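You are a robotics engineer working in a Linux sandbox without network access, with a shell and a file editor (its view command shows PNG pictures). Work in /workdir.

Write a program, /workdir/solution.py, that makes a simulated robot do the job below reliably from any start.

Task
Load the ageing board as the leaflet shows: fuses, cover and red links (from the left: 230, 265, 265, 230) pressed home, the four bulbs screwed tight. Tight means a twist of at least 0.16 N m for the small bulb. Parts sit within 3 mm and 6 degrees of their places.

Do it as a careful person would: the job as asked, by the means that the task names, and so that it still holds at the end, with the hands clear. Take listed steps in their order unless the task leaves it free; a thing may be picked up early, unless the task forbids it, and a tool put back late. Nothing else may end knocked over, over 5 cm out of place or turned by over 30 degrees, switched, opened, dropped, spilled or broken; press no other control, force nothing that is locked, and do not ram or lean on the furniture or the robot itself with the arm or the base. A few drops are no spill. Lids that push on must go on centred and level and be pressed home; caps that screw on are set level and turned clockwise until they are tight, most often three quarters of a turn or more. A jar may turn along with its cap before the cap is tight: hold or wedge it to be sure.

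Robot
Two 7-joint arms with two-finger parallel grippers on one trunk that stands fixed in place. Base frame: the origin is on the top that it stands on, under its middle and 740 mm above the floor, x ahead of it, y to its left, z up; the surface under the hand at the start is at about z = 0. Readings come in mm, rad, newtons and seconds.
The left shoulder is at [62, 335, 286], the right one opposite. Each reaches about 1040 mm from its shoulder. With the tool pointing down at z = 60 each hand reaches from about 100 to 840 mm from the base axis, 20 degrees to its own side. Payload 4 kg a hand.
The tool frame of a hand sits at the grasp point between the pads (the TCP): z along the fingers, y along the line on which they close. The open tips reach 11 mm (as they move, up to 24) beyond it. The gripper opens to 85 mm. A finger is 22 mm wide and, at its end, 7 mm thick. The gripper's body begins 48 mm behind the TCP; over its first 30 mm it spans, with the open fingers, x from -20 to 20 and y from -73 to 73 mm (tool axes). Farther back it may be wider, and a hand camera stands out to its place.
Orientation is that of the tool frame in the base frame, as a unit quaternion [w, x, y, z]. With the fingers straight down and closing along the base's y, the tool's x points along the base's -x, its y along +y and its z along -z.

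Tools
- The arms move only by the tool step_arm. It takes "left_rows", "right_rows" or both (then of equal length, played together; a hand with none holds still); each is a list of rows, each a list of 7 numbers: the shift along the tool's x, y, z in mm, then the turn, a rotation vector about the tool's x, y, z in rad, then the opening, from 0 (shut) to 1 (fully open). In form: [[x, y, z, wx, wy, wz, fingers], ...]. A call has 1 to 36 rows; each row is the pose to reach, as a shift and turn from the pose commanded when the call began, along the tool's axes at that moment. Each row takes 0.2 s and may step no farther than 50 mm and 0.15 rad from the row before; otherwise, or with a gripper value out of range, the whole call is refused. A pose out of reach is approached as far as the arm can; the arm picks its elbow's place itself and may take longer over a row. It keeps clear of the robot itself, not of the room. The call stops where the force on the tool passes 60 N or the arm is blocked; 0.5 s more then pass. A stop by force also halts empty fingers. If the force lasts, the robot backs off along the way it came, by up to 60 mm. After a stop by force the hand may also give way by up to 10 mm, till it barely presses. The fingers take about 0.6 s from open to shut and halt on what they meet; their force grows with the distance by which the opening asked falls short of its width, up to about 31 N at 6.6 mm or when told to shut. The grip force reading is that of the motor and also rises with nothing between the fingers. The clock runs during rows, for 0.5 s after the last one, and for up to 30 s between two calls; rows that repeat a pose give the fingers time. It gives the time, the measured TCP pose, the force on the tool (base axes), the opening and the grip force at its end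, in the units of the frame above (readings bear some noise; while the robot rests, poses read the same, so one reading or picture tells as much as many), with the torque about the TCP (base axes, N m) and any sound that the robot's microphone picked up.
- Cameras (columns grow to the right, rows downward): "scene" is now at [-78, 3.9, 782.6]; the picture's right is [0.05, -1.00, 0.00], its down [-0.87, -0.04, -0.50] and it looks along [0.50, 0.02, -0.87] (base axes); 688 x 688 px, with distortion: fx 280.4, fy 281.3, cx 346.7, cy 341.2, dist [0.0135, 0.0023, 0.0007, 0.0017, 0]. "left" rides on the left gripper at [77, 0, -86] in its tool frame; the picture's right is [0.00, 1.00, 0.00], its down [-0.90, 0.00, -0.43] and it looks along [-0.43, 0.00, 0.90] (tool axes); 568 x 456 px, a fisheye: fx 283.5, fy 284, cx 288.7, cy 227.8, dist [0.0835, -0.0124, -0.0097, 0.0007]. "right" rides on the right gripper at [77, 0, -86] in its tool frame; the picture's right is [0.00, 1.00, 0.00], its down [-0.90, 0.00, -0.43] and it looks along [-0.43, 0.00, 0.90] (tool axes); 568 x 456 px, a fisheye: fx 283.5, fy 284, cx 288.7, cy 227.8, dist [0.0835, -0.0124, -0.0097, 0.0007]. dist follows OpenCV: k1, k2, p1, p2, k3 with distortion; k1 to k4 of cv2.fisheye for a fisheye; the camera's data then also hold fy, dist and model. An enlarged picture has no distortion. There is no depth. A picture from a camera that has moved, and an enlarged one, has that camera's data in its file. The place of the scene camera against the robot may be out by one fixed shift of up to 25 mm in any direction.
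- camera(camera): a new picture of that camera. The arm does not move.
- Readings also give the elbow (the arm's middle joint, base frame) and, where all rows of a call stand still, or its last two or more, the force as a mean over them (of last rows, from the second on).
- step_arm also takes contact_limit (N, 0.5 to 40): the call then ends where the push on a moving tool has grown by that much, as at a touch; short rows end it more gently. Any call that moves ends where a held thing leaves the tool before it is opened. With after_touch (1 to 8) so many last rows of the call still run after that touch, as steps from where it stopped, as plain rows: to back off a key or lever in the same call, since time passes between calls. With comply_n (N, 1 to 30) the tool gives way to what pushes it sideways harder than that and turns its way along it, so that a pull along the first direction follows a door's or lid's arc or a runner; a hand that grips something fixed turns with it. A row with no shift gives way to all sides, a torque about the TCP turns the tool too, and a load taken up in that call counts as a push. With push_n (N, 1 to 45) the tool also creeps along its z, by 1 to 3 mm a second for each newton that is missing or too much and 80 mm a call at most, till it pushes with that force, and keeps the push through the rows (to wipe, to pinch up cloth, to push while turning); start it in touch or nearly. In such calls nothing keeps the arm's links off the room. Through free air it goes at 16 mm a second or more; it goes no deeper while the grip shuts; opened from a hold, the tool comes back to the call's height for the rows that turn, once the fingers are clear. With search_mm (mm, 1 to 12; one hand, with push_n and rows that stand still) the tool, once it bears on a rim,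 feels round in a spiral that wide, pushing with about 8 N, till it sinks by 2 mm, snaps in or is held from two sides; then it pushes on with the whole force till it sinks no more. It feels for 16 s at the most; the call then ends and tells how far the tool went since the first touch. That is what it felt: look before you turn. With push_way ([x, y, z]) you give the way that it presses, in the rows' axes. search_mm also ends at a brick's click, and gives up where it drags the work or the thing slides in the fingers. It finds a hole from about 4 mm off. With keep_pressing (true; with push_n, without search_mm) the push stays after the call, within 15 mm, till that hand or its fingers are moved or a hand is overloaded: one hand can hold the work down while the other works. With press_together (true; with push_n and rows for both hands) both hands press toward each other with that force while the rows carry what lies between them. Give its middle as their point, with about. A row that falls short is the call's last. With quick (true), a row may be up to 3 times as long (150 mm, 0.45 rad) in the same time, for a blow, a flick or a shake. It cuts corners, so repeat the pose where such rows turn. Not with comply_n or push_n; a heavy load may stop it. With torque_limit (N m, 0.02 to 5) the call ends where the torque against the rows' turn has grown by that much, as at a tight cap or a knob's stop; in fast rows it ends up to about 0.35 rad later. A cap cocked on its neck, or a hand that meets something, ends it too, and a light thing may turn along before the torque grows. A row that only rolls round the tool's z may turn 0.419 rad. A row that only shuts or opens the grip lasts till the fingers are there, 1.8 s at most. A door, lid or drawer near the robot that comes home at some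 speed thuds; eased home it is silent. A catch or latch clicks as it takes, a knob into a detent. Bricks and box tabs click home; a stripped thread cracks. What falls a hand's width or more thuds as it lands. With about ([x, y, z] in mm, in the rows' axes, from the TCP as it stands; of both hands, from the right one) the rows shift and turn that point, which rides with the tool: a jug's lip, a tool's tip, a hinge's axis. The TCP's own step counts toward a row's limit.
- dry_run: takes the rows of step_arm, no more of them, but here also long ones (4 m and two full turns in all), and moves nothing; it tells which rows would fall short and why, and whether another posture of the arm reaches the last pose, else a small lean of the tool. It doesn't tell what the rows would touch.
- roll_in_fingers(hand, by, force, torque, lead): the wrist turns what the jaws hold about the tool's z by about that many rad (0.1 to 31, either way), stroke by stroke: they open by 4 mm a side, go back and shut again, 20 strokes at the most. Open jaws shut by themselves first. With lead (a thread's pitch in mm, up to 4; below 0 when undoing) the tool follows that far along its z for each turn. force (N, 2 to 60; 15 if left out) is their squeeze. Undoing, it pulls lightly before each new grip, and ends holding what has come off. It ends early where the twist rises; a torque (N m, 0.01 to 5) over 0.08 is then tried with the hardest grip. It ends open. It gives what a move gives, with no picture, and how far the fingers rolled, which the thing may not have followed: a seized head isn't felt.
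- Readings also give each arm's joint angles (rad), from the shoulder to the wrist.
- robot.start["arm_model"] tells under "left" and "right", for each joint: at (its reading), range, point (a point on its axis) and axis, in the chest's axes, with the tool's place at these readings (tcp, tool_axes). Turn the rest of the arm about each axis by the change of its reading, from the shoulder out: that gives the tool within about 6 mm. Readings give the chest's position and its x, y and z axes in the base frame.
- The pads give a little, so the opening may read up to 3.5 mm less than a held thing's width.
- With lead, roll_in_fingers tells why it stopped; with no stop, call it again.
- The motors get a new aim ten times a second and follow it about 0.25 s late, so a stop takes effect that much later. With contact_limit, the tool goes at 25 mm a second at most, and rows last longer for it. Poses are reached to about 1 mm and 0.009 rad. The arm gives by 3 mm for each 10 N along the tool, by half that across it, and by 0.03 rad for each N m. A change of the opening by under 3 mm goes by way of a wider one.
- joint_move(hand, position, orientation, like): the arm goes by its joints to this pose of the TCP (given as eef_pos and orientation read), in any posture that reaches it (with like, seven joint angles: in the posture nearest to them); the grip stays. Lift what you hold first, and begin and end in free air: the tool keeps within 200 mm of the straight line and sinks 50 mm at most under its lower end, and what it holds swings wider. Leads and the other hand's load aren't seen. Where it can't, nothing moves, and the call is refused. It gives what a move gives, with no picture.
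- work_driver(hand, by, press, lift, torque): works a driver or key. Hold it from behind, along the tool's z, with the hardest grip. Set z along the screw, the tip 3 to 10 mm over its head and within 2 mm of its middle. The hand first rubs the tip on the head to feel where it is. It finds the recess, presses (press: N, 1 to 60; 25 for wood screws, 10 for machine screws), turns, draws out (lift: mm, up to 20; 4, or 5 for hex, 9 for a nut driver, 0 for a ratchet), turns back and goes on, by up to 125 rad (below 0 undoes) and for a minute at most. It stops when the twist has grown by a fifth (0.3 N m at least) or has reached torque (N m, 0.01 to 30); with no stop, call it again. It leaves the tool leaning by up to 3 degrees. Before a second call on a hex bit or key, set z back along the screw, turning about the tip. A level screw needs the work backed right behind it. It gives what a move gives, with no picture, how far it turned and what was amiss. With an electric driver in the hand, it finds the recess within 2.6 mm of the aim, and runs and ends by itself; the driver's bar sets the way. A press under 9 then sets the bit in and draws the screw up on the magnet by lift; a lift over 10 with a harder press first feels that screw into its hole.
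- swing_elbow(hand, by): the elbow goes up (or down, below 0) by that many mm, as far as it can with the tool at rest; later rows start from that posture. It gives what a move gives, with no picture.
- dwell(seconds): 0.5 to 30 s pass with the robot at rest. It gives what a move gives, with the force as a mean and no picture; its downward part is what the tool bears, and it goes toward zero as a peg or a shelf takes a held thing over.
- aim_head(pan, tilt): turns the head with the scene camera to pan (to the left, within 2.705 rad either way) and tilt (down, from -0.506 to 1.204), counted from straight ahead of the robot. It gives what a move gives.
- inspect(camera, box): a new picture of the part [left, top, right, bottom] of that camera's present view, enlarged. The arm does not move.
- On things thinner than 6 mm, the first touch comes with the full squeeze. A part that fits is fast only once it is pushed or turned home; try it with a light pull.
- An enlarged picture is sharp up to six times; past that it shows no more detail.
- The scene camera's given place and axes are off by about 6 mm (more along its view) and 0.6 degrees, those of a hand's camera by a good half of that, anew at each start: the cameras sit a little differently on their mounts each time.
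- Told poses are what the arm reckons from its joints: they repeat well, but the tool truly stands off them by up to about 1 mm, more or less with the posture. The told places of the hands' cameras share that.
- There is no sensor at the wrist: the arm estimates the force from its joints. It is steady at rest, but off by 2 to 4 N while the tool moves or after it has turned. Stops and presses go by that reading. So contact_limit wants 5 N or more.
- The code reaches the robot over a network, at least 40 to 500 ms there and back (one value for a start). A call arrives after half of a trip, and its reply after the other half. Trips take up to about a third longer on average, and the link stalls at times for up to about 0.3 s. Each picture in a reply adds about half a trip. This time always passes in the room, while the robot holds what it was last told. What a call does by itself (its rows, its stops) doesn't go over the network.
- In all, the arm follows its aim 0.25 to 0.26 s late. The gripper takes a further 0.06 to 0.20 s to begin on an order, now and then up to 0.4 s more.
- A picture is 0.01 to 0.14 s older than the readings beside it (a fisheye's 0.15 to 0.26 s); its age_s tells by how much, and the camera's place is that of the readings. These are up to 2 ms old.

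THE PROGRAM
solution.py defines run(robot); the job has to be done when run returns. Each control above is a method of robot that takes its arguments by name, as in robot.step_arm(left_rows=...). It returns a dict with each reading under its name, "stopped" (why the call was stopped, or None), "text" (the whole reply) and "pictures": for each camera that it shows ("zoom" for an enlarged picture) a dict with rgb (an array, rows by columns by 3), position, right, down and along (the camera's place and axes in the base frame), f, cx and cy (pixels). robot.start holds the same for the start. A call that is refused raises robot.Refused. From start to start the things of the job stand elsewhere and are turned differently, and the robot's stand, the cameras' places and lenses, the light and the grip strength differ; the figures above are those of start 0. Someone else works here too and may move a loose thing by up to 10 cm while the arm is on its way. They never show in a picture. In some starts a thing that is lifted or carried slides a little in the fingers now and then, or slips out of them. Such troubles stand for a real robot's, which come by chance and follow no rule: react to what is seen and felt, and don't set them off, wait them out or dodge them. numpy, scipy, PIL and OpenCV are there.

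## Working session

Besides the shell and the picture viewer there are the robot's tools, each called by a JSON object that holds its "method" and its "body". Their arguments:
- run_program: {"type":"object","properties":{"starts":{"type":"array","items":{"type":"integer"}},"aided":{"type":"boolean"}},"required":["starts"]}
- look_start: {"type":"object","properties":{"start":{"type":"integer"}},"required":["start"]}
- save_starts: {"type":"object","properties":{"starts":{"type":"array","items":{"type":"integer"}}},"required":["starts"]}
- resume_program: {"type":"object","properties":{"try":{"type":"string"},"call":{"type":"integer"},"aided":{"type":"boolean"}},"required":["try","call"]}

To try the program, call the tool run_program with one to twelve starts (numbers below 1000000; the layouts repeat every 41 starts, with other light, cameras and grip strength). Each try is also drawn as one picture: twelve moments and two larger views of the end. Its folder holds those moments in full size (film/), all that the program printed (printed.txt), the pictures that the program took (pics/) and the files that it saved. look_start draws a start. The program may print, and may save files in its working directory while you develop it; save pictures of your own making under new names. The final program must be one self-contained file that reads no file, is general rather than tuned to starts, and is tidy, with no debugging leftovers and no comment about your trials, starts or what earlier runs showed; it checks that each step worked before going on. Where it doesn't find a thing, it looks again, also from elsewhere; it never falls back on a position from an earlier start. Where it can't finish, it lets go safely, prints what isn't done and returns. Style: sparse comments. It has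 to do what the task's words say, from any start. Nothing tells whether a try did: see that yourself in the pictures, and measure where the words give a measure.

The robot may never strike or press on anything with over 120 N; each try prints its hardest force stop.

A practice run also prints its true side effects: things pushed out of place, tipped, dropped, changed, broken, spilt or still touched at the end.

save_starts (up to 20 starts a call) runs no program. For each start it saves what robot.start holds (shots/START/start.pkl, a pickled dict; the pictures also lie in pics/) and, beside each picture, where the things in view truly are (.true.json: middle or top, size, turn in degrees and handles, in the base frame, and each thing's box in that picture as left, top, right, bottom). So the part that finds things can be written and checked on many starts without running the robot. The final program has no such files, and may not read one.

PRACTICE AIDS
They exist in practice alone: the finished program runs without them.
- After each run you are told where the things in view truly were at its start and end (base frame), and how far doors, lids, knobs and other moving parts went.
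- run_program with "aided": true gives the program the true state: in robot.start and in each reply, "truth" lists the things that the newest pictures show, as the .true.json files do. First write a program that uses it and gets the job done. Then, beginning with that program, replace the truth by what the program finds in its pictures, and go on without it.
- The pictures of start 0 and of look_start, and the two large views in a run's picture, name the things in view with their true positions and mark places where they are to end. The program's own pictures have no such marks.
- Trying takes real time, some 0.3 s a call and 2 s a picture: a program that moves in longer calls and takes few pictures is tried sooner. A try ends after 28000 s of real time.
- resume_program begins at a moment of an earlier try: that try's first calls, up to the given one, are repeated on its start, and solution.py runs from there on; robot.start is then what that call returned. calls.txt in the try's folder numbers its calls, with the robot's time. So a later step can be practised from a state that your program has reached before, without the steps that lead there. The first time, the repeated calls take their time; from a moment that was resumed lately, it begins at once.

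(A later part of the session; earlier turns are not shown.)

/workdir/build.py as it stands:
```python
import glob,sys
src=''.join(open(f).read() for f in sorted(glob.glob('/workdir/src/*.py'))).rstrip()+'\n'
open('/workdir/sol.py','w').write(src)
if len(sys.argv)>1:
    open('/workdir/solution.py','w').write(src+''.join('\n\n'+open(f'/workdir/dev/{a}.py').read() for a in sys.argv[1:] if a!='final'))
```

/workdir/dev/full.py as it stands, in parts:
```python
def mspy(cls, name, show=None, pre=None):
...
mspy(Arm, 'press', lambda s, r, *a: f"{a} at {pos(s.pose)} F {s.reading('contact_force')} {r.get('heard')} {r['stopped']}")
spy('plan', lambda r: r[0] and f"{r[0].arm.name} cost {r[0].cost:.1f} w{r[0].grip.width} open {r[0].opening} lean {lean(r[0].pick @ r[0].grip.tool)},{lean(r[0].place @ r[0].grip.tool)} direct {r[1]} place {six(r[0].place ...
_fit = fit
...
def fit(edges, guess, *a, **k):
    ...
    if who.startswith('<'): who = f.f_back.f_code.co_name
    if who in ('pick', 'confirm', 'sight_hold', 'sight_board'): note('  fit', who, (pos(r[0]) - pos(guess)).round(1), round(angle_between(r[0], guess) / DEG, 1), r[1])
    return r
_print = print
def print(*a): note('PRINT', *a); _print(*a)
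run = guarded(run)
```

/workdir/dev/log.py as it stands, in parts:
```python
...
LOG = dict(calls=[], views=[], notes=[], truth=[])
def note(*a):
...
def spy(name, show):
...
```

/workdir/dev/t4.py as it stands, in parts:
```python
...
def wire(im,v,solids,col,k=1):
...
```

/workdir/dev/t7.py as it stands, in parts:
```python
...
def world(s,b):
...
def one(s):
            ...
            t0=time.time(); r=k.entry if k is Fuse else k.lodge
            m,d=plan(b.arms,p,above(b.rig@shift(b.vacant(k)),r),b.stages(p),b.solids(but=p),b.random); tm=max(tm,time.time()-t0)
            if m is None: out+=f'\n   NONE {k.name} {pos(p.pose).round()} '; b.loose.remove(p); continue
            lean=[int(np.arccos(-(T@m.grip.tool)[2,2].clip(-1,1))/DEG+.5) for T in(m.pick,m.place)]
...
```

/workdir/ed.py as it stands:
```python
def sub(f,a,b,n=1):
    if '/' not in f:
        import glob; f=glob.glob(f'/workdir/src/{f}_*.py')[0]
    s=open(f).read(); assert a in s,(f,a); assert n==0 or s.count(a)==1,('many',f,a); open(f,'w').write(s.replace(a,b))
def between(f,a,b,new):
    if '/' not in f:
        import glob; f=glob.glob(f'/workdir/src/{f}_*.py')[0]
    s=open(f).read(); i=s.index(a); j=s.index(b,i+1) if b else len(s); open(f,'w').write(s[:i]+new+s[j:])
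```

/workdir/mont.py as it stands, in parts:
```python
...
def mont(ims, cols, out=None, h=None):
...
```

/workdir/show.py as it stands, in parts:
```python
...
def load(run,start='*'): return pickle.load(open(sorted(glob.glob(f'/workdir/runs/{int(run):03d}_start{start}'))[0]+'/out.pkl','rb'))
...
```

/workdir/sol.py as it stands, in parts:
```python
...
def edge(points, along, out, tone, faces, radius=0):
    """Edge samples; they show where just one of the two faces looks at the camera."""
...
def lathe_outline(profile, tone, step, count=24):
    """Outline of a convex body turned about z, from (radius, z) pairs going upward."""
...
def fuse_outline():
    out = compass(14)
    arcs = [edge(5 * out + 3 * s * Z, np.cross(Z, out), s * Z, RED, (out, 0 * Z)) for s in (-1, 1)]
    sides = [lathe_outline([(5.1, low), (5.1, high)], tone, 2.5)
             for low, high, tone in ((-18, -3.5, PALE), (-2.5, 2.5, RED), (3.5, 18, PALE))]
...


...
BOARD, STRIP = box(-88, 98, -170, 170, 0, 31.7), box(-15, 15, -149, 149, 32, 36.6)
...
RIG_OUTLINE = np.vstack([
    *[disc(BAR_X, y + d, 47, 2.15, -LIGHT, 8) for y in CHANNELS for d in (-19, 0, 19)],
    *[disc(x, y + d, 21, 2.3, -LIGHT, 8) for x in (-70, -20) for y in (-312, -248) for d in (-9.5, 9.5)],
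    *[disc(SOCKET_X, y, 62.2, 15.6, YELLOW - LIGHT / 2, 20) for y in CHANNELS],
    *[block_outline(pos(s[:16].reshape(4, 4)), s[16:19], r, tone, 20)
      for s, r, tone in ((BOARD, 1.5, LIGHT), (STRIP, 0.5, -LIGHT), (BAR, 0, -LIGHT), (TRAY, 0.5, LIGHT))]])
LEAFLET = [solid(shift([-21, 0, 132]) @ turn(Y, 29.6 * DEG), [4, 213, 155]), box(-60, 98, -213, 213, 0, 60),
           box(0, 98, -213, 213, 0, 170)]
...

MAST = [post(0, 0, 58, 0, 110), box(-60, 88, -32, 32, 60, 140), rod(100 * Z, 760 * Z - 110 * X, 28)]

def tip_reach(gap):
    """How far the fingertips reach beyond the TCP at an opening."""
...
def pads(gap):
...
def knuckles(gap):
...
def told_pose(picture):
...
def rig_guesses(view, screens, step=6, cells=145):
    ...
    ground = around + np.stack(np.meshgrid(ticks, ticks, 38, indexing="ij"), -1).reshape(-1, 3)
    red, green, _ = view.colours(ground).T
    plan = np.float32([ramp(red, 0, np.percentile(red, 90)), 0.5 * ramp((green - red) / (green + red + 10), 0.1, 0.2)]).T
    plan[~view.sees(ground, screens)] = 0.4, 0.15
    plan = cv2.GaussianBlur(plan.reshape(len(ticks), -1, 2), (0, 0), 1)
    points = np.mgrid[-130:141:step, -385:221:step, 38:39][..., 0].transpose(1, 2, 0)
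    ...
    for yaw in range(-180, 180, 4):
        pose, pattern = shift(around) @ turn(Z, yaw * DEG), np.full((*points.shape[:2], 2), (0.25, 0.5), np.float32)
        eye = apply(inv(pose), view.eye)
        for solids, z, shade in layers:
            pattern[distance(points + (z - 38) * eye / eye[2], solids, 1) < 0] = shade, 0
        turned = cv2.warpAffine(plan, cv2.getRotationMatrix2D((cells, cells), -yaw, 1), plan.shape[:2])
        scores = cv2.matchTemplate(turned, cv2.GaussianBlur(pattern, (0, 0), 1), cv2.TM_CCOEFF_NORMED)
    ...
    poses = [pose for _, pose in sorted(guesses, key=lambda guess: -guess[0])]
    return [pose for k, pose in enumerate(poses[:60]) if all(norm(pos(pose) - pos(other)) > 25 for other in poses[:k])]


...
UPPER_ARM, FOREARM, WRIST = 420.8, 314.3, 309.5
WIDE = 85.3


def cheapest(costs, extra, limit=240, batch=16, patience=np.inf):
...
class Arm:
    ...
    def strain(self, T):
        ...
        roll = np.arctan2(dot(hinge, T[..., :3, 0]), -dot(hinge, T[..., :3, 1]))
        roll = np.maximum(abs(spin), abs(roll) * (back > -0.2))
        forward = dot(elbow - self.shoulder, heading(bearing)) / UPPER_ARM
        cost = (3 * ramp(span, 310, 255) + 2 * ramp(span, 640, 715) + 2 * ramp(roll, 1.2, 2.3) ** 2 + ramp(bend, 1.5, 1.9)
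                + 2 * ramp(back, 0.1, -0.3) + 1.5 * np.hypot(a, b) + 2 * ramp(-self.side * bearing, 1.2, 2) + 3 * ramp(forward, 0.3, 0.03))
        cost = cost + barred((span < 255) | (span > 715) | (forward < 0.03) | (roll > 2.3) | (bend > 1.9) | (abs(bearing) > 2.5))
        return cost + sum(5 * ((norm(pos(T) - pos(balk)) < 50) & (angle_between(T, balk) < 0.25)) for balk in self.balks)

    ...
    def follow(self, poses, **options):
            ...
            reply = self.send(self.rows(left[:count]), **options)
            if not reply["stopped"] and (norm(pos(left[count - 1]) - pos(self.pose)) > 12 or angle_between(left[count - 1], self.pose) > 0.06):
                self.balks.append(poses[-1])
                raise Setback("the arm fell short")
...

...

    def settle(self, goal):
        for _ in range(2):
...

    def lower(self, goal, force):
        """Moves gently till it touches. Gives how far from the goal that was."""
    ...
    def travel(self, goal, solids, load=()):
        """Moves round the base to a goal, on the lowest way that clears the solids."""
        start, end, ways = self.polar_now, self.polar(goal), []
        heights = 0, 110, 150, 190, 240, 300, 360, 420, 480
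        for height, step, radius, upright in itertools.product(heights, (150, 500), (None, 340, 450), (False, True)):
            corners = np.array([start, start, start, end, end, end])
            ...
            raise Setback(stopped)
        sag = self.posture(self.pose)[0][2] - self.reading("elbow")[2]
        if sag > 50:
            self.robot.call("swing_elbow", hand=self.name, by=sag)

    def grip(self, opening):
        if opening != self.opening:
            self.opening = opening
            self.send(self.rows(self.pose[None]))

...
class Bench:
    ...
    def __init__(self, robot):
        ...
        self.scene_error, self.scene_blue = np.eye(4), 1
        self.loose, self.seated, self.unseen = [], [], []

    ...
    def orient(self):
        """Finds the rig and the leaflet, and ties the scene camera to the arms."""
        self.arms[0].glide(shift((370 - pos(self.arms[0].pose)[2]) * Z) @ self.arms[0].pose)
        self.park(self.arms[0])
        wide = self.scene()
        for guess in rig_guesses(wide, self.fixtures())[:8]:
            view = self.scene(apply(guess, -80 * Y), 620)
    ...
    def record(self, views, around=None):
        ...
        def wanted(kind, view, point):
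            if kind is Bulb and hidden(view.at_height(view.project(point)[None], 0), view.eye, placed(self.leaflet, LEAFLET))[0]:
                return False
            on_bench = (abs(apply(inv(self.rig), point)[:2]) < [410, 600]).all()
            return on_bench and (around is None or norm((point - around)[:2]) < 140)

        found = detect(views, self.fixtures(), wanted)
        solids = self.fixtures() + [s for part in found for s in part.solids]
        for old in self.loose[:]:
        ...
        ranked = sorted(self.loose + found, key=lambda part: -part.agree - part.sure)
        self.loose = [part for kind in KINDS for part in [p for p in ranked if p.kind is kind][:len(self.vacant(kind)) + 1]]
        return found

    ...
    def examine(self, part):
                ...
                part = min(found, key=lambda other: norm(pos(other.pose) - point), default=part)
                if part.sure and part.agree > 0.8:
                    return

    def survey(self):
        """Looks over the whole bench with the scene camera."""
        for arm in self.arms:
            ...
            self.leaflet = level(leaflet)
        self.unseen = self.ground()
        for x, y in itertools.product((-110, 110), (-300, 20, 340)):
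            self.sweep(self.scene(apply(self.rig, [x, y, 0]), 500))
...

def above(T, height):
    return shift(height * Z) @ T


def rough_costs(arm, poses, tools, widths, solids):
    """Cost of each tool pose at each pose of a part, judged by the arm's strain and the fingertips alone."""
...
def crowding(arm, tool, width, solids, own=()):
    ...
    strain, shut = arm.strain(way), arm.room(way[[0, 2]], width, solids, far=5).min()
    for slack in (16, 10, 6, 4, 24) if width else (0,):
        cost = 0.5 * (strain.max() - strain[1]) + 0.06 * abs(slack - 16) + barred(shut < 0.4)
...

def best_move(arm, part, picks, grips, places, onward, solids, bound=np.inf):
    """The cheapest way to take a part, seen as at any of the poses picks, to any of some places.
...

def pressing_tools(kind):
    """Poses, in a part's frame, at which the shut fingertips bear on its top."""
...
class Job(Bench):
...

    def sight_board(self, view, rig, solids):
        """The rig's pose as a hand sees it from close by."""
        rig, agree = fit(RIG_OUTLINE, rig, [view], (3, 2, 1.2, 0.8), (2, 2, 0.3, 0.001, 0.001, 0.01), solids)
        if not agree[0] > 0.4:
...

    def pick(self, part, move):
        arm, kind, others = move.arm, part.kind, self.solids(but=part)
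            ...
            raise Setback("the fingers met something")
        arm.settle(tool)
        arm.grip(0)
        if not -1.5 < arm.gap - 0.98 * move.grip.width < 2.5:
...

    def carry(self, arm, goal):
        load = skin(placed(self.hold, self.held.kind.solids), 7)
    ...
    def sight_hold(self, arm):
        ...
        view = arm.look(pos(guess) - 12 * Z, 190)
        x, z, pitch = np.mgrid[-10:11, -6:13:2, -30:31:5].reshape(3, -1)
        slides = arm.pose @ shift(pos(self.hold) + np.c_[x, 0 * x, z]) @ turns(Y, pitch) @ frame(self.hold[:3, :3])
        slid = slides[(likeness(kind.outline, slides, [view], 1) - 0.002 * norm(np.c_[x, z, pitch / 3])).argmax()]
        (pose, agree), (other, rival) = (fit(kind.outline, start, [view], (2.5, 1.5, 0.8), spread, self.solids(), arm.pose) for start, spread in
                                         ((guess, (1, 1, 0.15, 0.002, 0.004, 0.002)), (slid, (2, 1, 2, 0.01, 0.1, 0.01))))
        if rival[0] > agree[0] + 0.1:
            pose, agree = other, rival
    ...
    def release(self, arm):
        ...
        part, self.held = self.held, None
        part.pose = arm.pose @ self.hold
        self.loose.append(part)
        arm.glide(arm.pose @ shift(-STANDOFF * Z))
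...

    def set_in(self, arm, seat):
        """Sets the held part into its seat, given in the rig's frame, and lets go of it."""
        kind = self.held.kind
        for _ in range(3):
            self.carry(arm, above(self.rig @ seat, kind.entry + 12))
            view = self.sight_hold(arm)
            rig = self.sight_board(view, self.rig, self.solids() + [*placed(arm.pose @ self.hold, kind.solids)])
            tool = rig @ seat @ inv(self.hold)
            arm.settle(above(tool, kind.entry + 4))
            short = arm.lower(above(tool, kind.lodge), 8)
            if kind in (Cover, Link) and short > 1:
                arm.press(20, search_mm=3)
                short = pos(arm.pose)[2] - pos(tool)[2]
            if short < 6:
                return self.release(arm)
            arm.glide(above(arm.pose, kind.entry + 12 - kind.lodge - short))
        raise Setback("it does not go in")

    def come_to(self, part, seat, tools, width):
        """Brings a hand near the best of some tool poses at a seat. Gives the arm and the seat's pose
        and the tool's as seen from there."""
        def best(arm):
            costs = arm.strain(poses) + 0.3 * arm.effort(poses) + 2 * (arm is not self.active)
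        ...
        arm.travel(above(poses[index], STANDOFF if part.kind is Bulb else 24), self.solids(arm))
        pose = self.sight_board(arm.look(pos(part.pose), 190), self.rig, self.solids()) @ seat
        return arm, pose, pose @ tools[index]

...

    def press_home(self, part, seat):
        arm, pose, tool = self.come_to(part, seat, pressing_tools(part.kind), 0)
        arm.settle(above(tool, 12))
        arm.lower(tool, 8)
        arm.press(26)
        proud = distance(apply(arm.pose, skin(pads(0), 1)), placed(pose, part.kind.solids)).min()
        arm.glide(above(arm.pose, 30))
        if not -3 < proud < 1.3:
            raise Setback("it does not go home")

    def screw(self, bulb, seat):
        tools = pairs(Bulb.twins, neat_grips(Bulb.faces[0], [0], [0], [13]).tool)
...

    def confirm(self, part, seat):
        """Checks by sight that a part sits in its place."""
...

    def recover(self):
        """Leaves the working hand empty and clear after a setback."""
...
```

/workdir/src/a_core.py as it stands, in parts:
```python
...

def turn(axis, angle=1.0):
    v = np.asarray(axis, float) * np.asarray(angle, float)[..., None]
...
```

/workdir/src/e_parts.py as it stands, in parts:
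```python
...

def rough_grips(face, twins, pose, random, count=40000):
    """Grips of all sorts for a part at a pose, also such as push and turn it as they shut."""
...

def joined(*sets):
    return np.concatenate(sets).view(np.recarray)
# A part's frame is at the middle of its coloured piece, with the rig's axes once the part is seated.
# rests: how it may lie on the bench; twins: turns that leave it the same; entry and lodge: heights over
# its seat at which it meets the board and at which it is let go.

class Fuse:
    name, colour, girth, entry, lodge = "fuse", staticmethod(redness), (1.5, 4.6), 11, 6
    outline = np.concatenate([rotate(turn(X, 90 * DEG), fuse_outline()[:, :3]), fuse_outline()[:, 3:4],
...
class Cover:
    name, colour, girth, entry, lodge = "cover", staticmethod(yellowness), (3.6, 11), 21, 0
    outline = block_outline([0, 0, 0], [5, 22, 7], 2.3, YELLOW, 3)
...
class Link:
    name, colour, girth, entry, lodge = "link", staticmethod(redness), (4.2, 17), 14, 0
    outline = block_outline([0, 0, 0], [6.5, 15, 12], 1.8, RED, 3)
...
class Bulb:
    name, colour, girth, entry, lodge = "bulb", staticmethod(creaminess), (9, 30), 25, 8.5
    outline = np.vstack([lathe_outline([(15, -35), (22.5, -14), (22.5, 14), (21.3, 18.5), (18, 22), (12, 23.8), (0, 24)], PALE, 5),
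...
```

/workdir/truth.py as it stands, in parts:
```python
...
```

View /workdir/v/a.png

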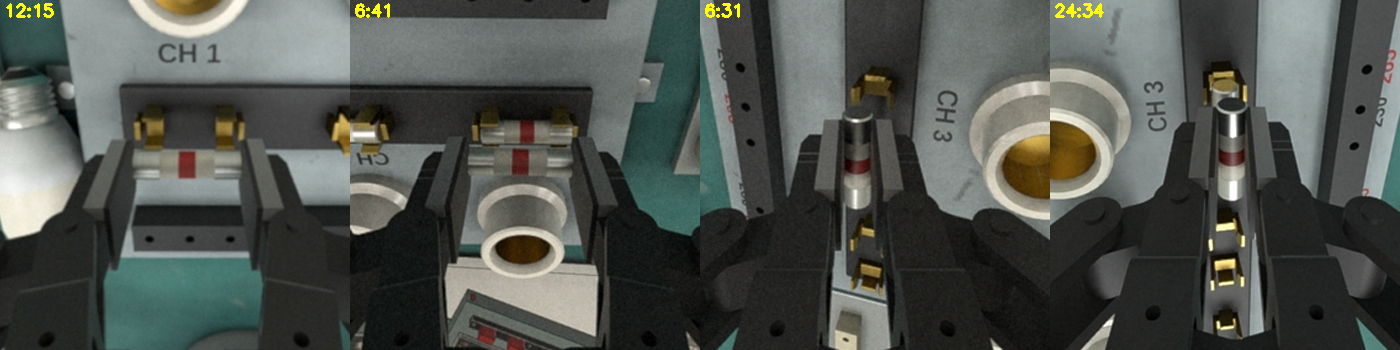

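```bash
cd /workdir && python3 - <<'E'
from ed import *
sub('b','''    arcs = [edge(5 * out''','''    arcs = [edge(4.95 * out''')
sub('b','lathe_outline([(5.1, low), (5.1, high)]','lathe_outline([(4.95, low), (4.95, high)]')
# arm
sub('f','''        roll = np.maximum(abs(spin), abs(roll) * (back > -0.2))''','''        roll = np.maximum(abs(spin), abs(roll))''')
sub('f','+ 2 * ramp(back, 0.1, -0.3) +','+ 3 * ramp(back, 0.35, 0.05) +')
sub('f','(roll > 2.3) | (bend > 1.9) |','(roll > 2.3) | (bend > 1.9) | (back < 0.05) |')
sub('f','''            if not reply["stopped"] and (norm(pos(left[count - 1]) - pos(self.pose)) > 12 or angle_between(left[count - 1], self.pose) > 0.06):
''','''            short = norm(pos(left[count - 1]) - pos(self.pose)) > 10 or angle_between(left[count - 1], self.pose) > 0.06
            if short and not reply["stopped"] and "out of reach" in reply["text"]:
''')
between('f','    def settle(','    def lower(','''    def settle(self, goal, exact=None):
        """Corrects the pose till it is close to the goal, and closer still along the direction exact."""
        for _ in range(2 if exact is None else 7):
            off = pos(goal) - pos(self.pose)
            if norm(off) < 0.9 and angle_between(goal, self.pose) < 0.015 and (exact is None or abs(dot(off, exact)) < 0.35):
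                return
            self.glide(goal)

''')
sub('f','heights, (150, 500), (None','heights, (0, 150, 500), (None')
sub('f','''        sag = self.posture(self.pose)[0][2] - self.reading("elbow")[2]
        if sag > 50:
            self.robot.call("swing_elbow", hand=self.name, by=sag)
''','''        if self.sag > 50:
            self.robot.call("swing_elbow", hand=self.name, by=float(self.sag))

    @property
    def sag(self):
        return self.posture(self.pose)[0][2] - self.reading("elbow")[2]

    @property
    def twisted(self):
        joints = self.reading("joint angles")
        return self.sag > 90 or abs(joints[4]) > 2 or joints[5] < -0.2

    def untwist(self):
        """Rises and returns by the joints to the posture with a high elbow."""
        self.glide(shift(max(330 - pos(self.pose)[2], 0) * Z) @ self.pose)
        bearing = self.side * np.clip(self.side * self.polar(self.pose)[0], -0.3, 2)
        rest = self.from_polar([bearing, 400, 400, 0, 0, 0])
        self.robot.call("joint_move", hand=self.name, position=pos(rest).tolist(), like=[-self.side * bearing, 0.3, 0, 1.3, 0, 1.5, 0],
                        orientation=np.roll(Rotation.from_matrix(rest[:3, :3]).as_quat(), 1).tolist())
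''')
sub('f','''        start, end, ways = self.polar_now''','''        if self.twisted:
            self.untwist()
        start, end, ways = self.polar_now''')
sub('f','''            self.opening = opening
            self.send(self.rows(self.pose[None]))''','''            self.opening, bearing = opening, np.clip(self.reading("contact_force")[2] - 3, 0, 30)
            self.send(self.rows(above(self.pose, GIVE * bearing)[None]))''')
sub('f','WIDE = 85.3\n','WIDE = 85.3\nGIVE = 0.4  # mm by which the arm yields to a newton\n')
sub('f','self.glide(shift(max(330 - pos(self.pose)[2], 0) * Z) @ self.pose)','self.glide(above(self.pose, max(330 - pos(self.pose)[2], 0)))')
sub('h','''def above(T, height):
    return shift(height * Z) @ T


''','')
sub('a','''def turn(axis''','''def above(T, height):
    return shift(height * Z) @ T


def turn(axis''')
sub('h','''    for slack in (16''','''    if np.isinf(strain).any():
        return best
    for slack in (16''')
# bench
sub('g','self.arms[0].glide(shift((370 - pos(self.arms[0].pose)[2]) * Z) @ self.arms[0].pose)','self.arms[0].glide(above(self.arms[0].pose, 370 - pos(self.arms[0].pose)[2]))')
sub('g','self.loose, self.seated, self.unseen = [], [], []','self.loose, self.seated, self.unseen, self.ghosts = [], [], [], []')
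sub('g','''            if kind is Bulb and hidden(view.at_height(view.project(point)[None], 0), view.eye, placed(self.leaflet, LEAFLET))[0]:
                return False
''','''            foot = view.at_height(view.project(point), 0) if kind is Bulb else point
            if hidden(foot[None], view.eye, placed(self.leaflet, LEAFLET[:1]))[0]:
                return False
''')
sub('g','''        found = detect(views, self.fixtures(), wanted)
''','''        def disproved(part):
            return any(ghost.kind is part.kind and distance(pos(part.pose), ghost.solids) < 5 for ghost in self.ghosts)

        found = [part for part in detect(views, self.fixtures(), wanted) if part.sure or not disproved(part)]
''')
sub('g','''        self.loose = [part for kind in KINDS for part in [p for p in ranked if p.kind is kind][:len(self.vacant(kind)) + 1]]
''','''        self.loose = [part for kind in KINDS for rank, part in enumerate(p for p in ranked if p.kind is kind)
                      if rank < len(self.vacant(kind)) + (part.agree > 0.85)]
''')
sub('g','''                if part.sure and part.agree > 0.8:
                    return
''','''                if part.sure and part.agree > 0.8:
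                    return
        if part not in self.loose:
            self.ghosts.append(part)
''')
sub('g','''                self.unseen = self.ground()
            spot''','''                self.unseen, self.ghosts = self.ground(), []
            spot''')
# job
between('i','    def pick(','    def carry(','''    def troubled(self, part):
        return sum(norm(pos(part.pose) - place) < 25 for place in self.troubles)

    def approach(self, part, move):
        """Brings the hand before a part and takes a last look at it. Gives the tool pose to go on to."""
        arm, kind, others = move.arm, part.kind, self.solids(but=part)
        self.take_turn(arm)
        arm.grip(move.opening)
        arm.travel(move.pick @ move.grip.aim @ shift(-STANDOFF * Z), self.solids(arm))
        view = arm.look(pos(part.pose), 130)
        pose, agree = fit(kind.outline, part.pose, [view], (4, 2, 1), (2, 2, 0, 0, 0, 0.05), others)
        if not agree[0] > 0.55 or filling(kind, pose, view, others) < 0.5 or norm(pos(pose) - pos(part.pose)) > 6:
            if self.troubled(part) < 2:
                raise Setback("it is not where it was")
            pose = part.pose
        part.pose = pose @ inv(part.pose) @ move.pick
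        return part.pose @ move.grip.aim

    def pick(self, part, move):
        arm, tool = move.arm, self.approach(part, move)
        arm.settle(tool @ shift(-(STANDOFF - 6) * Z))
        arm.balks.append(tool)
        if arm.lower(tool, 15) > 3:
            raise Setback("the fingers met something")
        arm.settle(tool)
        arm.grip(0)
        if not -1.5 < arm.gap - 0.98 * move.grip.width < 2.5:
            arm.grip(max(arm.gap + 4, move.opening))
            raise Setback("the grip is not right")
        self.loose.remove(part)
        self.held, self.hold = part, shift(pos(inv(arm.pose) @ tool) * [1, 0, 1]) @ inv(move.grip.tool)
        if arm.glide(above(arm.pose, 32)):
            raise Setback("it does not come free")
        arm.balks.pop()

''')
between('i','        x, z, pitch = np.mgrid','        (pose, agree), (other','''        x, drop, pitch = np.mgrid[-4:5, 0:13, -30:31:5].reshape(3, -1)
        places = pos(self.hold) + np.outer(x, X) - np.outer(drop, arm.pose[2, :3] * [1, 0, 1])
        slides = arm.pose @ shift(places) @ turns(Y, pitch) @ frame(self.hold[:3, :3])
        slid = slides[(likeness(kind.outline, slides, [view], 1) - 0.01 * norm(np.c_[2 * x, drop, pitch / 3])).argmax()]
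''')
sub('i','(slid, (2, 1, 2, 0.01, 0.1, 0.01))','(slid, (2, 1, 0.4, 0.01, 0.05, 0.01))')
sub('i','agree[0] + 0.1:','agree[0] + 0.2:')
sub('i','''        part.pose = arm.pose @ self.hold
''','''        part.pose, part.sure = arm.pose @ self.hold, False
''')
between('i','    def set_in(','    def come_to(','''    def set_in(self, arm, seat):
        """Sets the held part into its seat, given in the rig's frame, and lets go. Tells whether it snapped home."""
        kind = self.held.kind
        for _ in range(3):
            self.carry(arm, above(self.rig @ seat, kind.entry + 12))
            view = self.sight_hold(arm)
            rig = self.sight_board(view, self.solids() + [*placed(arm.pose @ self.hold, kind.solids)])
            tool, snapped = rig @ above(seat, kind.lodge) @ inv(self.hold), False
            arm.settle(above(tool, kind.entry - kind.lodge + 4))
            short = arm.lower(above(tool, 1), 8)
            if kind is Fuse and short < 5:
                arm.settle(above(tool, max(pos(arm.pose)[2] - pos(tool)[2], 0.8)), rotate(rig, Y))
            if kind in (Cover, Link):
                snapped = "snap" in arm.press(22, search_mm=3).get("heard", "")
            short = pos(arm.pose)[2] - pos(tool)[2]
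            if short < 6:
                self.release(arm)
                return snapped and short < 1.2
            arm.glide(above(arm.pose, max(kind.entry + 15 - kind.lodge - short, 10)))
        raise Setback("it does not go in")

''')
sub('i','''    def sight_board(self, view, rig, solids):''','''    def sight_board(self, view, solids):''')
sub('i','fit(RIG_OUTLINE, rig, [view], (3, 2','fit(RIG_OUTLINE, self.rig, [view], (3, 2')
sub('i','190), self.rig, self.solids()) @ seat\n        return arm','190), self.solids()) @ seat\n        return arm')
sub('i','''        arm.settle(tool)
        arm.grip(36)''','''        arm.settle(tool, tool[:3, 1])
        arm.grip(33)''')
between('i','    def press_home(','    def screw(','''    def press_home(self, part, seat):
        arm, pose, tool = self.come_to(part, seat, pressing_tools(part.kind), 0)
        arm.settle(above(tool, 14))
        if arm.lower(above(tool, 6), 8) < 5:
            arm.press(26)
        proud = distance(apply(arm.pose, skin(pads(0), 1)), placed(pose, part.kind.solids)).min()
        arm.glide(above(arm.pose, 28))
        if not -3 < proud < 1.3:
            raise Setback("it does not go home")

''')
between('i','    def confirm(','    def recover(','''    def sits(self, part, seat, view):
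        place = self.sight_board(view, self.solids()) @ seat
        pose, agree = fit(part.kind.outline, place, [view], (4, 2, 1), (1, 1, 0.2, 0.005, 0.005, 0.05), self.solids(but=part))
        return agree[0] > 0.55 and norm(pos(pose) - pos(place)) < 2.2 and angle_between(pose, place) < 4 * DEG

    def confirm(self, part, seat):
        """Checks by sight that a part sits in its place."""
        part.pose = self.rig @ seat
        if not (self.sits(part, seat, self.active.look(pos(part.pose), 190)) or self.sits(part, seat, self.inspect(pos(part.pose), 200, 190))):
            raise Setback("it does not sit in its place")
        self.loose.remove(part)
        self.seated.append(part)

    def next_part(self, kind):
        def known():
            return [part for part in self.loose if part.kind is kind]

        def rank(part):
            on_board = distance(pos(part.pose) * [1, 1, 0], placed(self.rig, BOARD)) <= 0
            return self.troubled(part) // 2 - 2 * on_board, not part.sure, -part.agree

        for _ in range(8):
            if not known():
                self.survey()
                self.hunt(known, 16)
            if not known():
                break
            part = min(known(), key=rank)
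            if part.sure:
                return part
            self.examine(part)
        raise Setback("none is found")

    def seat_under(self, part):
        """The seat in which a part is lodged, if there is one."""
        pose = inv(self.rig) @ part.pose
        square = (part.kind is Bulb or abs(pose[1, 1]) > 0.96) and (part.kind is Fuse or pose[2, 2] > 0.96)
        for seat in self.vacant(part.kind):
            if square and norm((pos(pose) - seat)[:2]) < 7 and pos(pose)[2] - seat[2] < part.kind.lodge + 7:
                return shift(seat)

    def load_one(self, kind):
        part = self.next_part(kind)
        seat, home, askew = self.seat_under(part), False, True
        self.troubles.append(pos(part.pose))
        part.sure = False
        if seat is None or self.troubled(part) % 3 == 0:
            arms = sorted(self.arms, key=lambda arm: arm is not self.active)
            raised = kind.entry if kind is Fuse else kind.lodge
            seats = above(self.rig @ shift(self.vacant(kind)), raised)
            move, direct = plan(arms, part, seats, self.stages(part), self.solids(but=part), self.random)
            if not move:
                raise Setback("no hand can get at it")
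            way_in = above(inv(self.rig) @ move.place, -raised)
            self.pick(part, move)
            if not direct:
                return self.put_down(move.arm, move.place)
            seat, home, askew = shift(pos(way_in)), self.set_in(move.arm, way_in), move.grip.width < 38
        if kind is Fuse and askew:
            self.centre(part, seat)
        if not home:
            (self.screw if kind is Bulb else self.press_home)(part, seat)
        self.confirm(part, seat)

''')
s=open('dev/full.py').read()
s=s.replace("('pick', 'confirm',","('approach', 'sits',").replace("def print(*a): note('PRINT', *a); _print(*a)","""def print(*a):
    note('PRINT', *a); _print(*a)
    if sum('PRINT' in n for n in LOG['notes']) > MAXFAIL: raise RuntimeError('too many setbacks')
MAXFAIL, MAXWALL = 9, 2700
_call2 = Robot.call
def call2(self, *a, **k):
    if LOG['calls'] and LOG['calls'][-1]['wall'] - LOG['calls'][0]['wall'] > MAXWALL: raise RuntimeError('too long')
    return _call2(self, *a, **k)
Robot.call = call2
mspy(Arm, 'untwist', pre=lambda s: s.reading('joint angles'))""")
open('dev/full.py','w').write(s)
E
python3 build.py log full; cat > dev/t10.py <<'E'
from t5 import *
import json; RIGS=np.array(json.load(open('rigs.json')))
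def one(a):
    if ':' in a: L=load(*a.split(':')); v=view(L,0); s=int(a.split(':')[1]); b=Bench(Robot(R))
    else:
        s=int(a)
        class Q: start=start(s)
        b=Bench(Robot(Q)); p=Q.start['pictures']['scene']; v=View(p,told_pose(p),[x for a in b.arms for x in a.limbs()])
    g=rig_guesses(v,b.fixtures()); d=[norm((pos(x)-RIGS[s%41])[:2]) for x in g]
    return f'{a}={next((i for i,x in enumerate(d) if x<45),None)}'
if __name__=='__main__':
    import multiprocessing as mp
    print(' '.join(mp.Pool(2).map(one,sys.argv[1:],1)))
E
time python3 dev/t10.py 13:20 13:0 13:2 13:6 13:12 13:24 $(seq 0 41) 43 47 88; python3 - <<'E'
import sys; sys.path[:0]=['dev']
from t5 import *
v=view(load(13,20),0)
for n,p in dict(board=[215,-30,32],board2=[275,-70,32],mat=[130,-150,0],mat2=[380,-150,0],tray=[250,-310,6],wall=[690,0,400]).items(): print(n,v.colours(np.array([p],float)).round())
from mont import mont
ims=[]
for s in (17,28,13):
    S=start(s)
    for c in ('scene','left','right'):
        p=S['pictures'][c]; v=View(p,told_pose(p),[]); t=np.array([70.,-5,50] if s!=13 else [18.,-227,26]); u=v.project(t).astype(int)
        if not v.frames(t[None])[0]: continue
        k=55; im=cv2.copyMakeBorder(p['rgb'][:,:,::-1],k,k,k,k,0)[u[1]:u[1]+2*k,u[0]:u[0]+2*k]; ims.append(cv2.resize(im,(260,260),interpolation=cv2.INTER_CUBIC))
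mont(ims,5,'v/a.png',260)
E
```

```text
13:20=None 13:0=0 13:2=0 13:6=0 13:12=0 13:24=0 0=0 1=0 2=0 3=0 4=0 5=0 6=0 7=0 8=0 9=0 10=0 11=0 12=0 13=0 14=0 15=0 16=0 17=0 18=0 19=0 20=None 21=0 22=0 23=0 24=0 25=0 26=0 27=0 28=0 29=0 30=0 31=0 32=0 33=0 34=0 35=0 36=0 37=0 38=0 39=0 40=0 41=0 43=0 47=0 88=0
board [[103. 110. 110.]]
board2 [[95. 98. 95.]]
mat [[43. 68. 64.]]
mat2 [[38. 66. 62.]]
tray [[107.  45.  40.]]
wall [[142. 141. 131.]]
real	0m41.900s
user	1m18.154s
sys	0m0.651s
```

View /workdir/v/a.png

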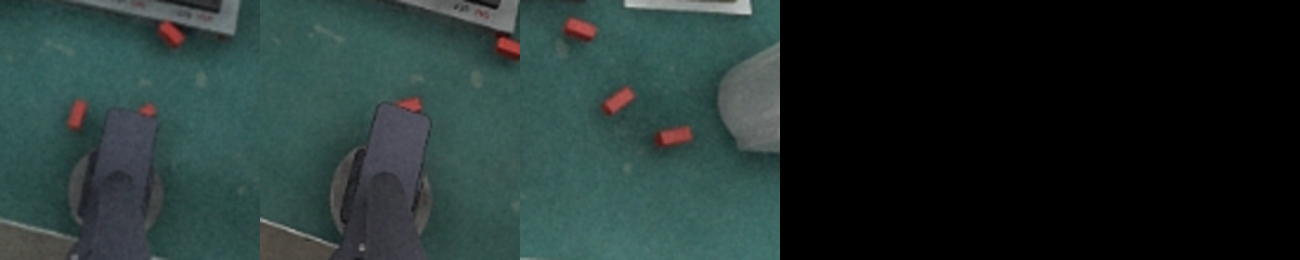

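```bash
cd /workdir && python3 - <<'E'
import sys; sys.path[:0]=['dev']
from t5 import *
from mont import mont
c=[]; t=np.array([[40.,0,20],[40,0,170]])
for a in '9:2 9:20 10:24 10:25 10:31 10:34 11:12 11:6 11:26 11:32 11:38 13:6 13:0'.split():
    L=load(*a.split(':'))
    for n,d in enumerate(L['views']):
        if d['cam']=='scene' or dot(unit(t[1]-pos(d['pose'])),d['pose'][:3,2])<.6: continue
        v=view(L,n)
        if v.sees(t,[]).all(): c.append((-abs(unit(t[1]-v.eye)[1]),a,n,v))
c.sort(key=lambda x:x[0]); ims=[]
for _,a,n,v in c[:12:3]:
    im=v.picture['rgb'][:,:,::-1].copy(); im=cv2.convertScaleAbs(im,alpha=1.5); wire(im,v,MAST,(0,255,255)); u=v.project(t.mean(0)).astype(int); k=int(150/v.grain(t.mean(0)))
    print(a,n,v.eye.round()); ims.append(cv2.resize(cv2.copyMakeBorder(im,k,k,k,k,0)[u[1]:u[1]+2*k,u[0]:u[0]+2*k],(350,350),interpolation=cv2.INTER_CUBIC))
mont(ims,4,'v/a.png',350)
v=view(load(13,20),0); b=Bench(Robot(R)); print(v.at_height(v.middle,0), v.eye, v.size, v.focal)
print(v.project(np.array([[245,-30,32.]])), [ (pos(g).round(), round(np.arctan2(g[1,0],g[0,0])/DEG)) for g in rig_guesses(v,b.fixtures())[:20]][8:])
E
```

```text
11:12 8 [ 377. -418.  326.]
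[206.46  19.03   0.  ] [-93.    3.5 771.2] [688 688] [316.1 317.1]
[[366.58 323.55]] [(array([486., 141.,   0.]), 28), (array([544., 159.,   0.]), 28), (array([  29., -168.,    0.]), 56), (array([  19., -212.,    0.]), 64), (array([466., -54.,   0.]), 76)]
```

View /workdir/v/a.png

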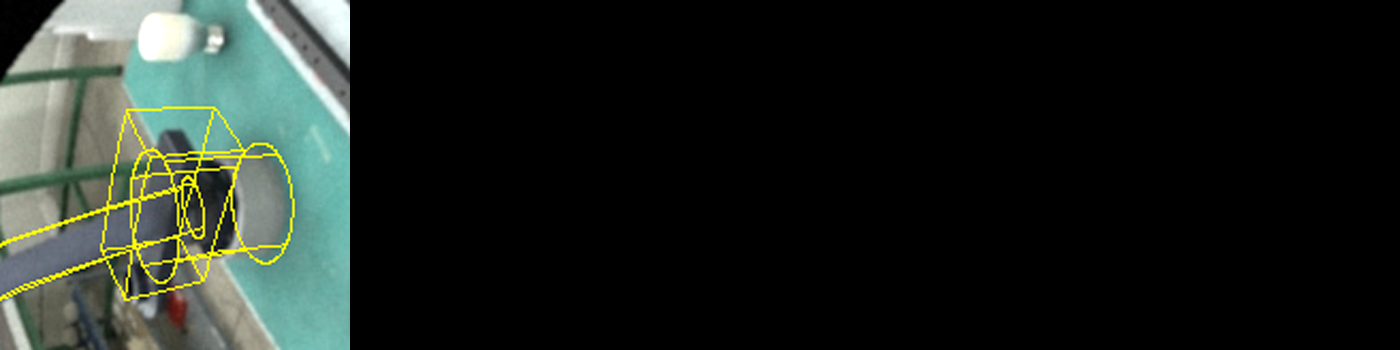

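```bash
cd /workdir && python3 - <<'E'
from ed import *
sub('b','MAST = [post(0, 0, 58, 0, 110), box(-60, 88, -32, 32, 60, 140),','MAST = [post(0, 0, 54, 0, 100), box(-80, 77, -28, 28, 92, 126),')
sub('d','''    red, green, _ = view.colours(ground).T
    plan = np.float32([ramp(red, 0, np.percentile(red, 90)), 0.5 * ramp((green - red) / (green + red + 10), 0.1, 0.2)]).T
    plan[~view.sees(ground, screens)] = 0.4, 0.15
    plan = cv2.GaussianBlur(plan.reshape(len(ticks), -1, 2), (0, 0), 1)''','''    colours = view.colours(ground)
    red, green, _ = colours.T
    mat = 0.5 * ramp((green - red) / (green + red + 10), 0.1, 0.2)
    plan = np.float32([ramp(red, 0, np.percentile(red, 90)), mat, yellowness(colours)]).T
    plan[~view.sees(ground, screens)] = 0.4, 0.15, 0
    plan = cv2.GaussianBlur(plan.reshape(len(ticks), -1, 3), (0, 0), 1)''')
sub('d','np.full((*points.shape[:2], 2), (0.25, 0.5), np.float32)','np.full((*points.shape[:2], 3), (0.25, 0.5, 0), np.float32)')
sub('d','< 0] = shade, 0\n','< 0] = shade, 0, solids is bores\n')
sub('d','for _ in range(3):\n            _, score','for _ in range(5):\n            _, score')
sub('d','poses[:60]','poses[:120]')
E
python3 build.py; python3 dev/t10.py 13:20 13:0 13:2 13:6 13:12 13:24 $(seq 0 41) 43 47 88 | tr ' ' '\n' | grep -v =0; cat > dev/t11.py <<'E'
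from t7 import *
def why(s,x,y):
    class Q: start=start(s)
    b=Job(Robot(Q)); world(s,b); p=min(b.loose,key=lambda p:norm(pos(p.pose)[:2]-[x,y])); k=p.kind
    b.loose=[q for q in b.loose if KINDS.index(q.kind)>KINDS.index(k) or q is p]; S=b.solids(but=p)
    g=joined(*(rough_grips(f,k.twins,p.pose,b.random) for f in k.faces))
    for a in b.arms:
        c=rough_costs(a,p.pose[None],g.aim,g.width,S)[0]+g.cost; ok=np.argsort(c)[:min(np.isfinite(c).sum(),3000):10]; cnt=collections.Counter()
        for i in ok:
            T=p.pose@g.aim[i]; r=[a.room(T[None],g.width[i],[q],far=1)[0] for q in S if distance(pos(T),[q],400)<350]; j=int(np.argmin(r))
            cnt[tuple(pos([q for q in S if distance(pos(T),[q],400)<350][j][:16].reshape(4,4)).round().astype(int).tolist()) if min(r)<.4 else 'ok' if crowding(a,T,g.width[i],S,p.solids)[0]<99 else 'open']+=1
        print(s,a.name,np.isfinite(c).sum(),dict(cnt))
for a in sys.argv[1:]: why(*map(int,a.split(',')))
E
python3 dev/t11.py 13,18,-227 17,89,-12 28,93,-4 12,200,114 25,253,168 36,222,98
```

```text
13:20=1
20=3
13 left 41133 {(60, -330, 276): 135, (60, -330, 108): 154, (-55, 0, 430): 6, (285, -735, -25): 5}
13 right 4890 {(285, -735, -25): 88, (-55, 0, 430): 187, (60, -330, 108): 11, (0, 0, 50): 10, (250, 20, 16): 3, 'ok': 1}
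17 left 34012 {(-2, 0, 109): 188, (0, 0, 50): 94, (335, -685, -25): 5, (300, 70, 16): 4, 'ok': 7, (-55, 0, 430): 2}
17 right 33871 {(0, 0, 50): 84, (-2, 0, 109): 193, 'open': 9, (-55, 0, 430): 13, (300, 70, 16): 1}
28 left 37962 {(-2, 0, 109): 209, (0, 0, 50): 57, (-55, 0, 430): 29, 'open': 3, 'ok': 1, (335, -685, -25): 1}
28 right 34945 {(-2, 0, 109): 227, (0, 0, 50): 55, (300, 70, 16): 12, 'open': 3, 'ok': 3}
12 left 4170 {'open': 29, (250, -80, 16): 196, (307, 40, 46): 43, (282, 160, 16): 4, (238, 26, 43): 8, (285, -835, -25): 10, (238, 54, 43): 1, (522, -117, 132): 2, (187, -80, 40): 4, (198, 160, 16): 2, (245, -80, 34): 1}
12 right 5707 {'open': 117, (250, -80, 16): 121, (307, 40, 46): 16, (282, 160, 16): 9, (198, 160, 16): 23, (60, 330, 276): 14}
25 left 3539 {(300, -30, 16): 265, (237, -30, 40): 15, (335, -785, -25): 8, (248, 210, 16): 3, (332, 210, 16): 3, (-55, 0, 430): 5, (288, 104, 43): 1}
25 right 1979 {(300, -30, 16): 138, (60, 330, 276): 27, 'open': 9, (248, 210, 16): 8, (237, -30, 40): 3, 'ok': 2, (332, 210, 16): 2, (335, -785, -25): 2, (-55, 0, 430): 6, (60, 330, 108): 1}
36 left 9284 {'ok': 292, (335, -285, -25): 7, (538, -390, 50): 1}
36 right 22474 {'ok': 299, (335, -285, -25): 1}
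```

```bash
cd /workdir && python3 - <<'E'
from ed import *
between('e','def rough_grips(','def joined(','''def rough_grips(face, twins, pose, draws):
    """Grips of all sorts for a part at a pose, also such as push and turn it as they shut.
    Each is made from a row of ten numbers between -1 and 1."""
    roll, way, u, v, lean, offset, depth = draws.T[:7]
    side, skew, tilt = 2.5 * draws.T[7:10] ** 3
    own = inv(face.pose) @ twins[np.int32((roll + 1) * 0.499 * len(twins))] @ face.pose @ turns(Z, 180 * (way > 0)) @ DOWN
    up, tips = (pose @ face.pose @ own)[:, 2], shift(tip_reach(face.width) * Z)
    tools = (own @ shift(np.c_[u * face.half[0], 0 * u, v * face.half[1]])
             @ turn(Y, np.arctan2(-up[:, 0], -up[:, 2]) + 1.25 * lean)
             @ shift(np.c_[9 * offset, 0 * u, 4 + 2.5 * depth]) @ inv(tips))
    found = grips_at(face, tools, 1 + 0.3 * (side ** 2 + skew ** 2 + tilt ** 2))
    found.aim = found.tool @ tips @ shift(np.outer(2.5 * side, Y)) @ turns(Z, 12 * skew) @ turns(X, 4 * tilt) @ inv(tips)
    return found


''')
between('h','def best_move(','def pressing_tools(','''def best_move(arm, part, picks, grips, least, places, onward, solids):
    """The cheapest way to take a part, seen as at any of the poses picks, to any of some places.
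    Each place has a cost for what is to follow; least tells for each grip what placing costs at best."""
    def extra(some):
        pick, g = np.unravel_index(some[0], costs.shape)
        grip = grips[g]
        cost, opening = crowding(arm, picks[pick] @ grip.aim, grip.width, solids, part.solids)
        if cost < np.inf and g not in ends:
            rough = rough_costs(arm, places, grip.tool[None], grip.width[None], solids)[:, 0] + onward
            ends[g] = cheapest(rough, lambda k: crowding(arm, places[k[0]] @ grip.tool, grip.width, solids)[0], 20, 1)
        if cost == np.inf or ends[g][0] is None:
            return np.inf
        moves[some[0]] = grip, picks[pick], opening, places[ends[g][0]]
        return cost + ends[g][1] - least[g]

    ends, moves = {}, {None: [None] * 4}
    costs = rough_costs(arm, picks, grips.aim, grips.width, solids) + grips.cost + least
    index, cost = cheapest(costs.ravel(), extra, 600, 1, patience=30)
    return Move(cost, arm, *moves[index])


def seating_move(arm, part, seats, solids):
    kind = part.kind
    least = rough_costs(arm, seats, kind.grips.tool, kind.grips.width, solids).min(0)
    return best_move(arm, part, part.pose @ kind.twins, kind.grips, least, seats, np.zeros(len(seats)), solids)


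def bred_grips(arm, part, face, landings, solids, random):
    """Grips on a face, bred to fit where the part lies and to let it down on a flat place.
    Landings are poses there with their costs. Gives the grips and what landing costs with each."""
    tips = skin(pads(face.width), 4.5)
    tips = tips[tips[:, 2] > tip_reach(face.width) - 10]
    fingers = np.vstack([tips, skin(knuckles(face.width), 14)])
    hand, sides = np.vstack([tips, skin(HAND, 50)]), np.sign(fingers) * Y
    kept = 5 * (np.arange(len(hand)) >= len(tips))
    draws = random.uniform(-1, 1, (1500, 11))
    for spread in (0.5, 0.4, 0.3, 0.2, 0.15, 0.1, 0):
        grips = rough_grips(face, part.kind.twins, part.pose, draws)
        aims, landed = part.pose @ grips.aim, []
        for pose, cost in landings:
            tools = pose @ grips.tool
            lean, low = np.arccos(np.clip(-tools[:, 2, 2], -1, 1)), (apply(tools, hand)[..., 2] - kept).min(1)
            landed.append(cost + 1.5 * lean + 40 * ramp(lean, 1.2, 2.2) + 2 * np.maximum(1.5 - low, 0))
        opened = apply(aims, fingers + sides * (5.5 + 2.5 * draws[:, 10, None, None]))
        room = np.minimum((distance(apply(aims, hand), solids, 9) - kept).min(1), distance(opened, [*solids, *part.solids], 4).min(1))
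        costs = grips.cost + np.minimum(arm.strain(aims), 25) + np.min(landed, 0) + 3 * ramp(room, 4, 0) + 3 * np.maximum(1.2 - room, 0)
        best = np.argsort(costs)[:60]
        draws = np.resize(draws[best], (500, 11))
        draws[60:] = np.clip(draws[60:] + spread * random.normal(size=(440, 11)) * (random.random((440, 11)) < 0.4), -1, 1)
    return grips[best], np.min(landed, 0)[best]


def staging_move(arm, part, stages, onward, solids, random):
    """The best move to one of some stages on the mat, each with its cost for what is to follow."""
    landings = [(rest, onward[abs(pos(stages)[:, 2] - pos(rest)[2]) < 0.1].min(initial=99)) for rest in part.kind.rests[:2]]
    grips, least = zip(*(bred_grips(arm, part, face, landings, solids, random) for face in part.kind.faces))
    places = pairs(stages, turns(Z, (0, 180)))
    return best_move(arm, part, part.pose[None], joined(*grips), np.concatenate(least), places, np.repeat(onward, 2), solids)


''')
sub('i','''    def sight_board(''','''    def openings(self, kind):
        """Poses at which a part is brought to the vacant seats."""
        return pairs(above(self.rig @ shift(self.vacant(kind)), kind.lodge), kind.twins)

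    def either_arm(self, choose, enough):
        """The better of the moves of both arms; the one at work is preferred."""
        first = choose(self.active)
        if first.cost < enough:
            return first
        second = choose(next(arm for arm in self.arms if arm is not self.active))
        return second if second.cost < first.cost - 0.7 else first

    def plan_seating(self, part):
        return self.either_arm(lambda arm: seating_move(arm, part, self.openings(part.kind), self.solids(but=part)), 1.5)

    def plan_staging(self, part):
        def rough(arm, poses):
            return rough_costs(arm, poses, grips.tool, grips.width, solids)

        grips, stages, solids = part.kind.grips, self.stages(part), self.solids(but=part)
        onward = np.min([(rough(arm, stages) + rough(arm, self.openings(part.kind)).min(0) + grips.cost).min(1) for arm in self.arms], 0)
        way = norm(pos(stages) - pos(part.pose))
        onward = np.minimum(onward, 15) + way / 400 + 3 * (way < 60)
        return self.either_arm(lambda arm: staging_move(arm, part, stages, onward, solids, self.random), 4)

    def sight_board(''')
between('i','    def load_one(','        if kind is Fuse and askew','''    def shift_aside(self, part, move):
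        self.pick(part, move)
        self.put_down(move.arm, move.place)

    def make_room(self, part):
        """Moves the nearest neighbour away from a part that cannot be gripped."""
        near = [other for other in self.loose if other is not part and distance(pos(part.pose), other.solids, 99) < 70]
        other = min(near, key=lambda other: distance(pos(part.pose), other.solids, 99) + 20 * self.troubled(other), default=None)
        if other and not other.sure:
            return self.examine(other)
        if other:
            self.troubles.append(pos(other.pose))
            other.sure, move = False, self.plan_staging(other)
            if move.grip:
                return self.shift_aside(other, move)
        raise Setback("no hand can get at it")

    def load_one(self, kind):
        part = self.next_part(kind)
        seat, home, askew = self.seat_under(part), False, True
        self.troubles.append(pos(part.pose))
        part.sure = False
        if seat is None or self.troubled(part) % 3 == 0:
            move = self.plan_seating(part)
            if move.cost > 7:
                aside = self.plan_staging(part)
                if aside.cost + 2 < move.cost:
                    return self.shift_aside(part, aside)
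            if move.cost == np.inf:
                return self.make_room(part)
            way_in = above(inv(self.rig) @ move.place, -kind.lodge)
            self.pick(part, move)
            seat, home, askew = shift(pos(way_in)), self.set_in(move.arm, way_in), move.grip.width < 38
''')
sub('i','            if move.grip:\n','            if move.cost < np.inf:\n')
sub('i','self.vacant(kind)), kind.lodge), kind.twins)','self.vacant(kind)), kind.brought), kind.twins)')
sub('i','move.place, -kind.lodge)','move.place, -kind.brought)')
sub('e','''entry and lodge: heights over
# its seat at which it meets the board and at which it is let go.''','''entry, lodge and brought: heights
# over its seat at which it meets the board, at which it is let go, and down to which the fingers need room.''')
import re
s=open('src/e_parts.py').read()
s=s.replace('girth, entry, lodge =','girth, entry, lodge, brought =').replace('4.6), 11, 6','4.6), 11, 6, 11').replace('11), 21, 0','11), 21, 0, 0').replace('17), 14, 0','17), 14, 0, 0').replace('30), 25, 8.5','30), 25, 8.5, 8.5')
open('src/e_parts.py','w').write(s)
sub('g','rig_guesses(wide, self.fixtures())[:8]','rig_guesses(wide, self.fixtures())[:14]')
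s=open('dev/full.py').read()
i=s.index("spy('plan'"); j=s.index('\n',i)
s=s[:i]+'''for n in ('plan_seating', 'plan_staging'): mspy(Job, n, lambda s, m, p: m.cost < 999 and f"{m.arm.name} cost {m.cost:.1f} g{m.grip.cost:.1f} w{m.grip.width} open {m.opening} lean {lean(m.pick @ m.grip.tool)},{lean(m.place @ m.grip.tool)} to {pos(m.place).round()}")'''+s[j:]
open('dev/full.py','w').write(s)
s=open('dev/t7.py').read()
s=s.replace("m,d=plan(b.arms,p,above(b.rig@shift(b.vacant(k)),r),b.stages(p),b.solids(but=p),b.random); tm=max(tm,time.time()-t0)","""m,d=b.plan_seating(p),True
            if m.cost>7:
                m2=b.plan_staging(p)
                if m2.cost+2<m.cost: m,d=m2,False
            tm=max(tm,time.time()-t0)""").replace("if m is None","if m.cost>999")
open('dev/t7.py','w').write(s)
E
python3 build.py log full; time python3 dev/t7.py 12 13 17 25 28 36 26 30
```

```text
12 [245, -80]: fR38STAGE[12, 12]=5 lR30STAGE[ 358 -238][1, 1]=12 
   NONE bulb [200. 114.  25.]  t7 
13 [245, 20]: lR30STAGE[46, 46]=9  t8 
17 [295, 70]: bL45STAGE[32, 55]=7  t15 
25 [295, -30]: fR10STAGE[4, 4]=5 
   NONE fuse [ 482. -409.    5.] lR13STAGE[40, 40]=4 lR30STAGE[ 359 -274][3, 3]=10 lR30STAGE[4, 4]=9 bR45STAGE[252 168][30, 67]=14  t8 
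28 [295, 70]: fR10STAGE[4, 4]=4 lR30STAGE[34, 34]=5 bL45[47, 45]=9  t10 
36 [295, 470]: lL30[30, 30]=7 lR30STAGE[222  98][26, 64]=11  t13 
26 [245, -80]: lR30STAGE[44, 46]=9 bR26STAGE[190 117][18, 59]=11  t8 
30 [295, -30]: bR45STAGE[31, 64]=10  t10 
real	1m33.776s
user	2m46.145s
sys	0m6.762s
```

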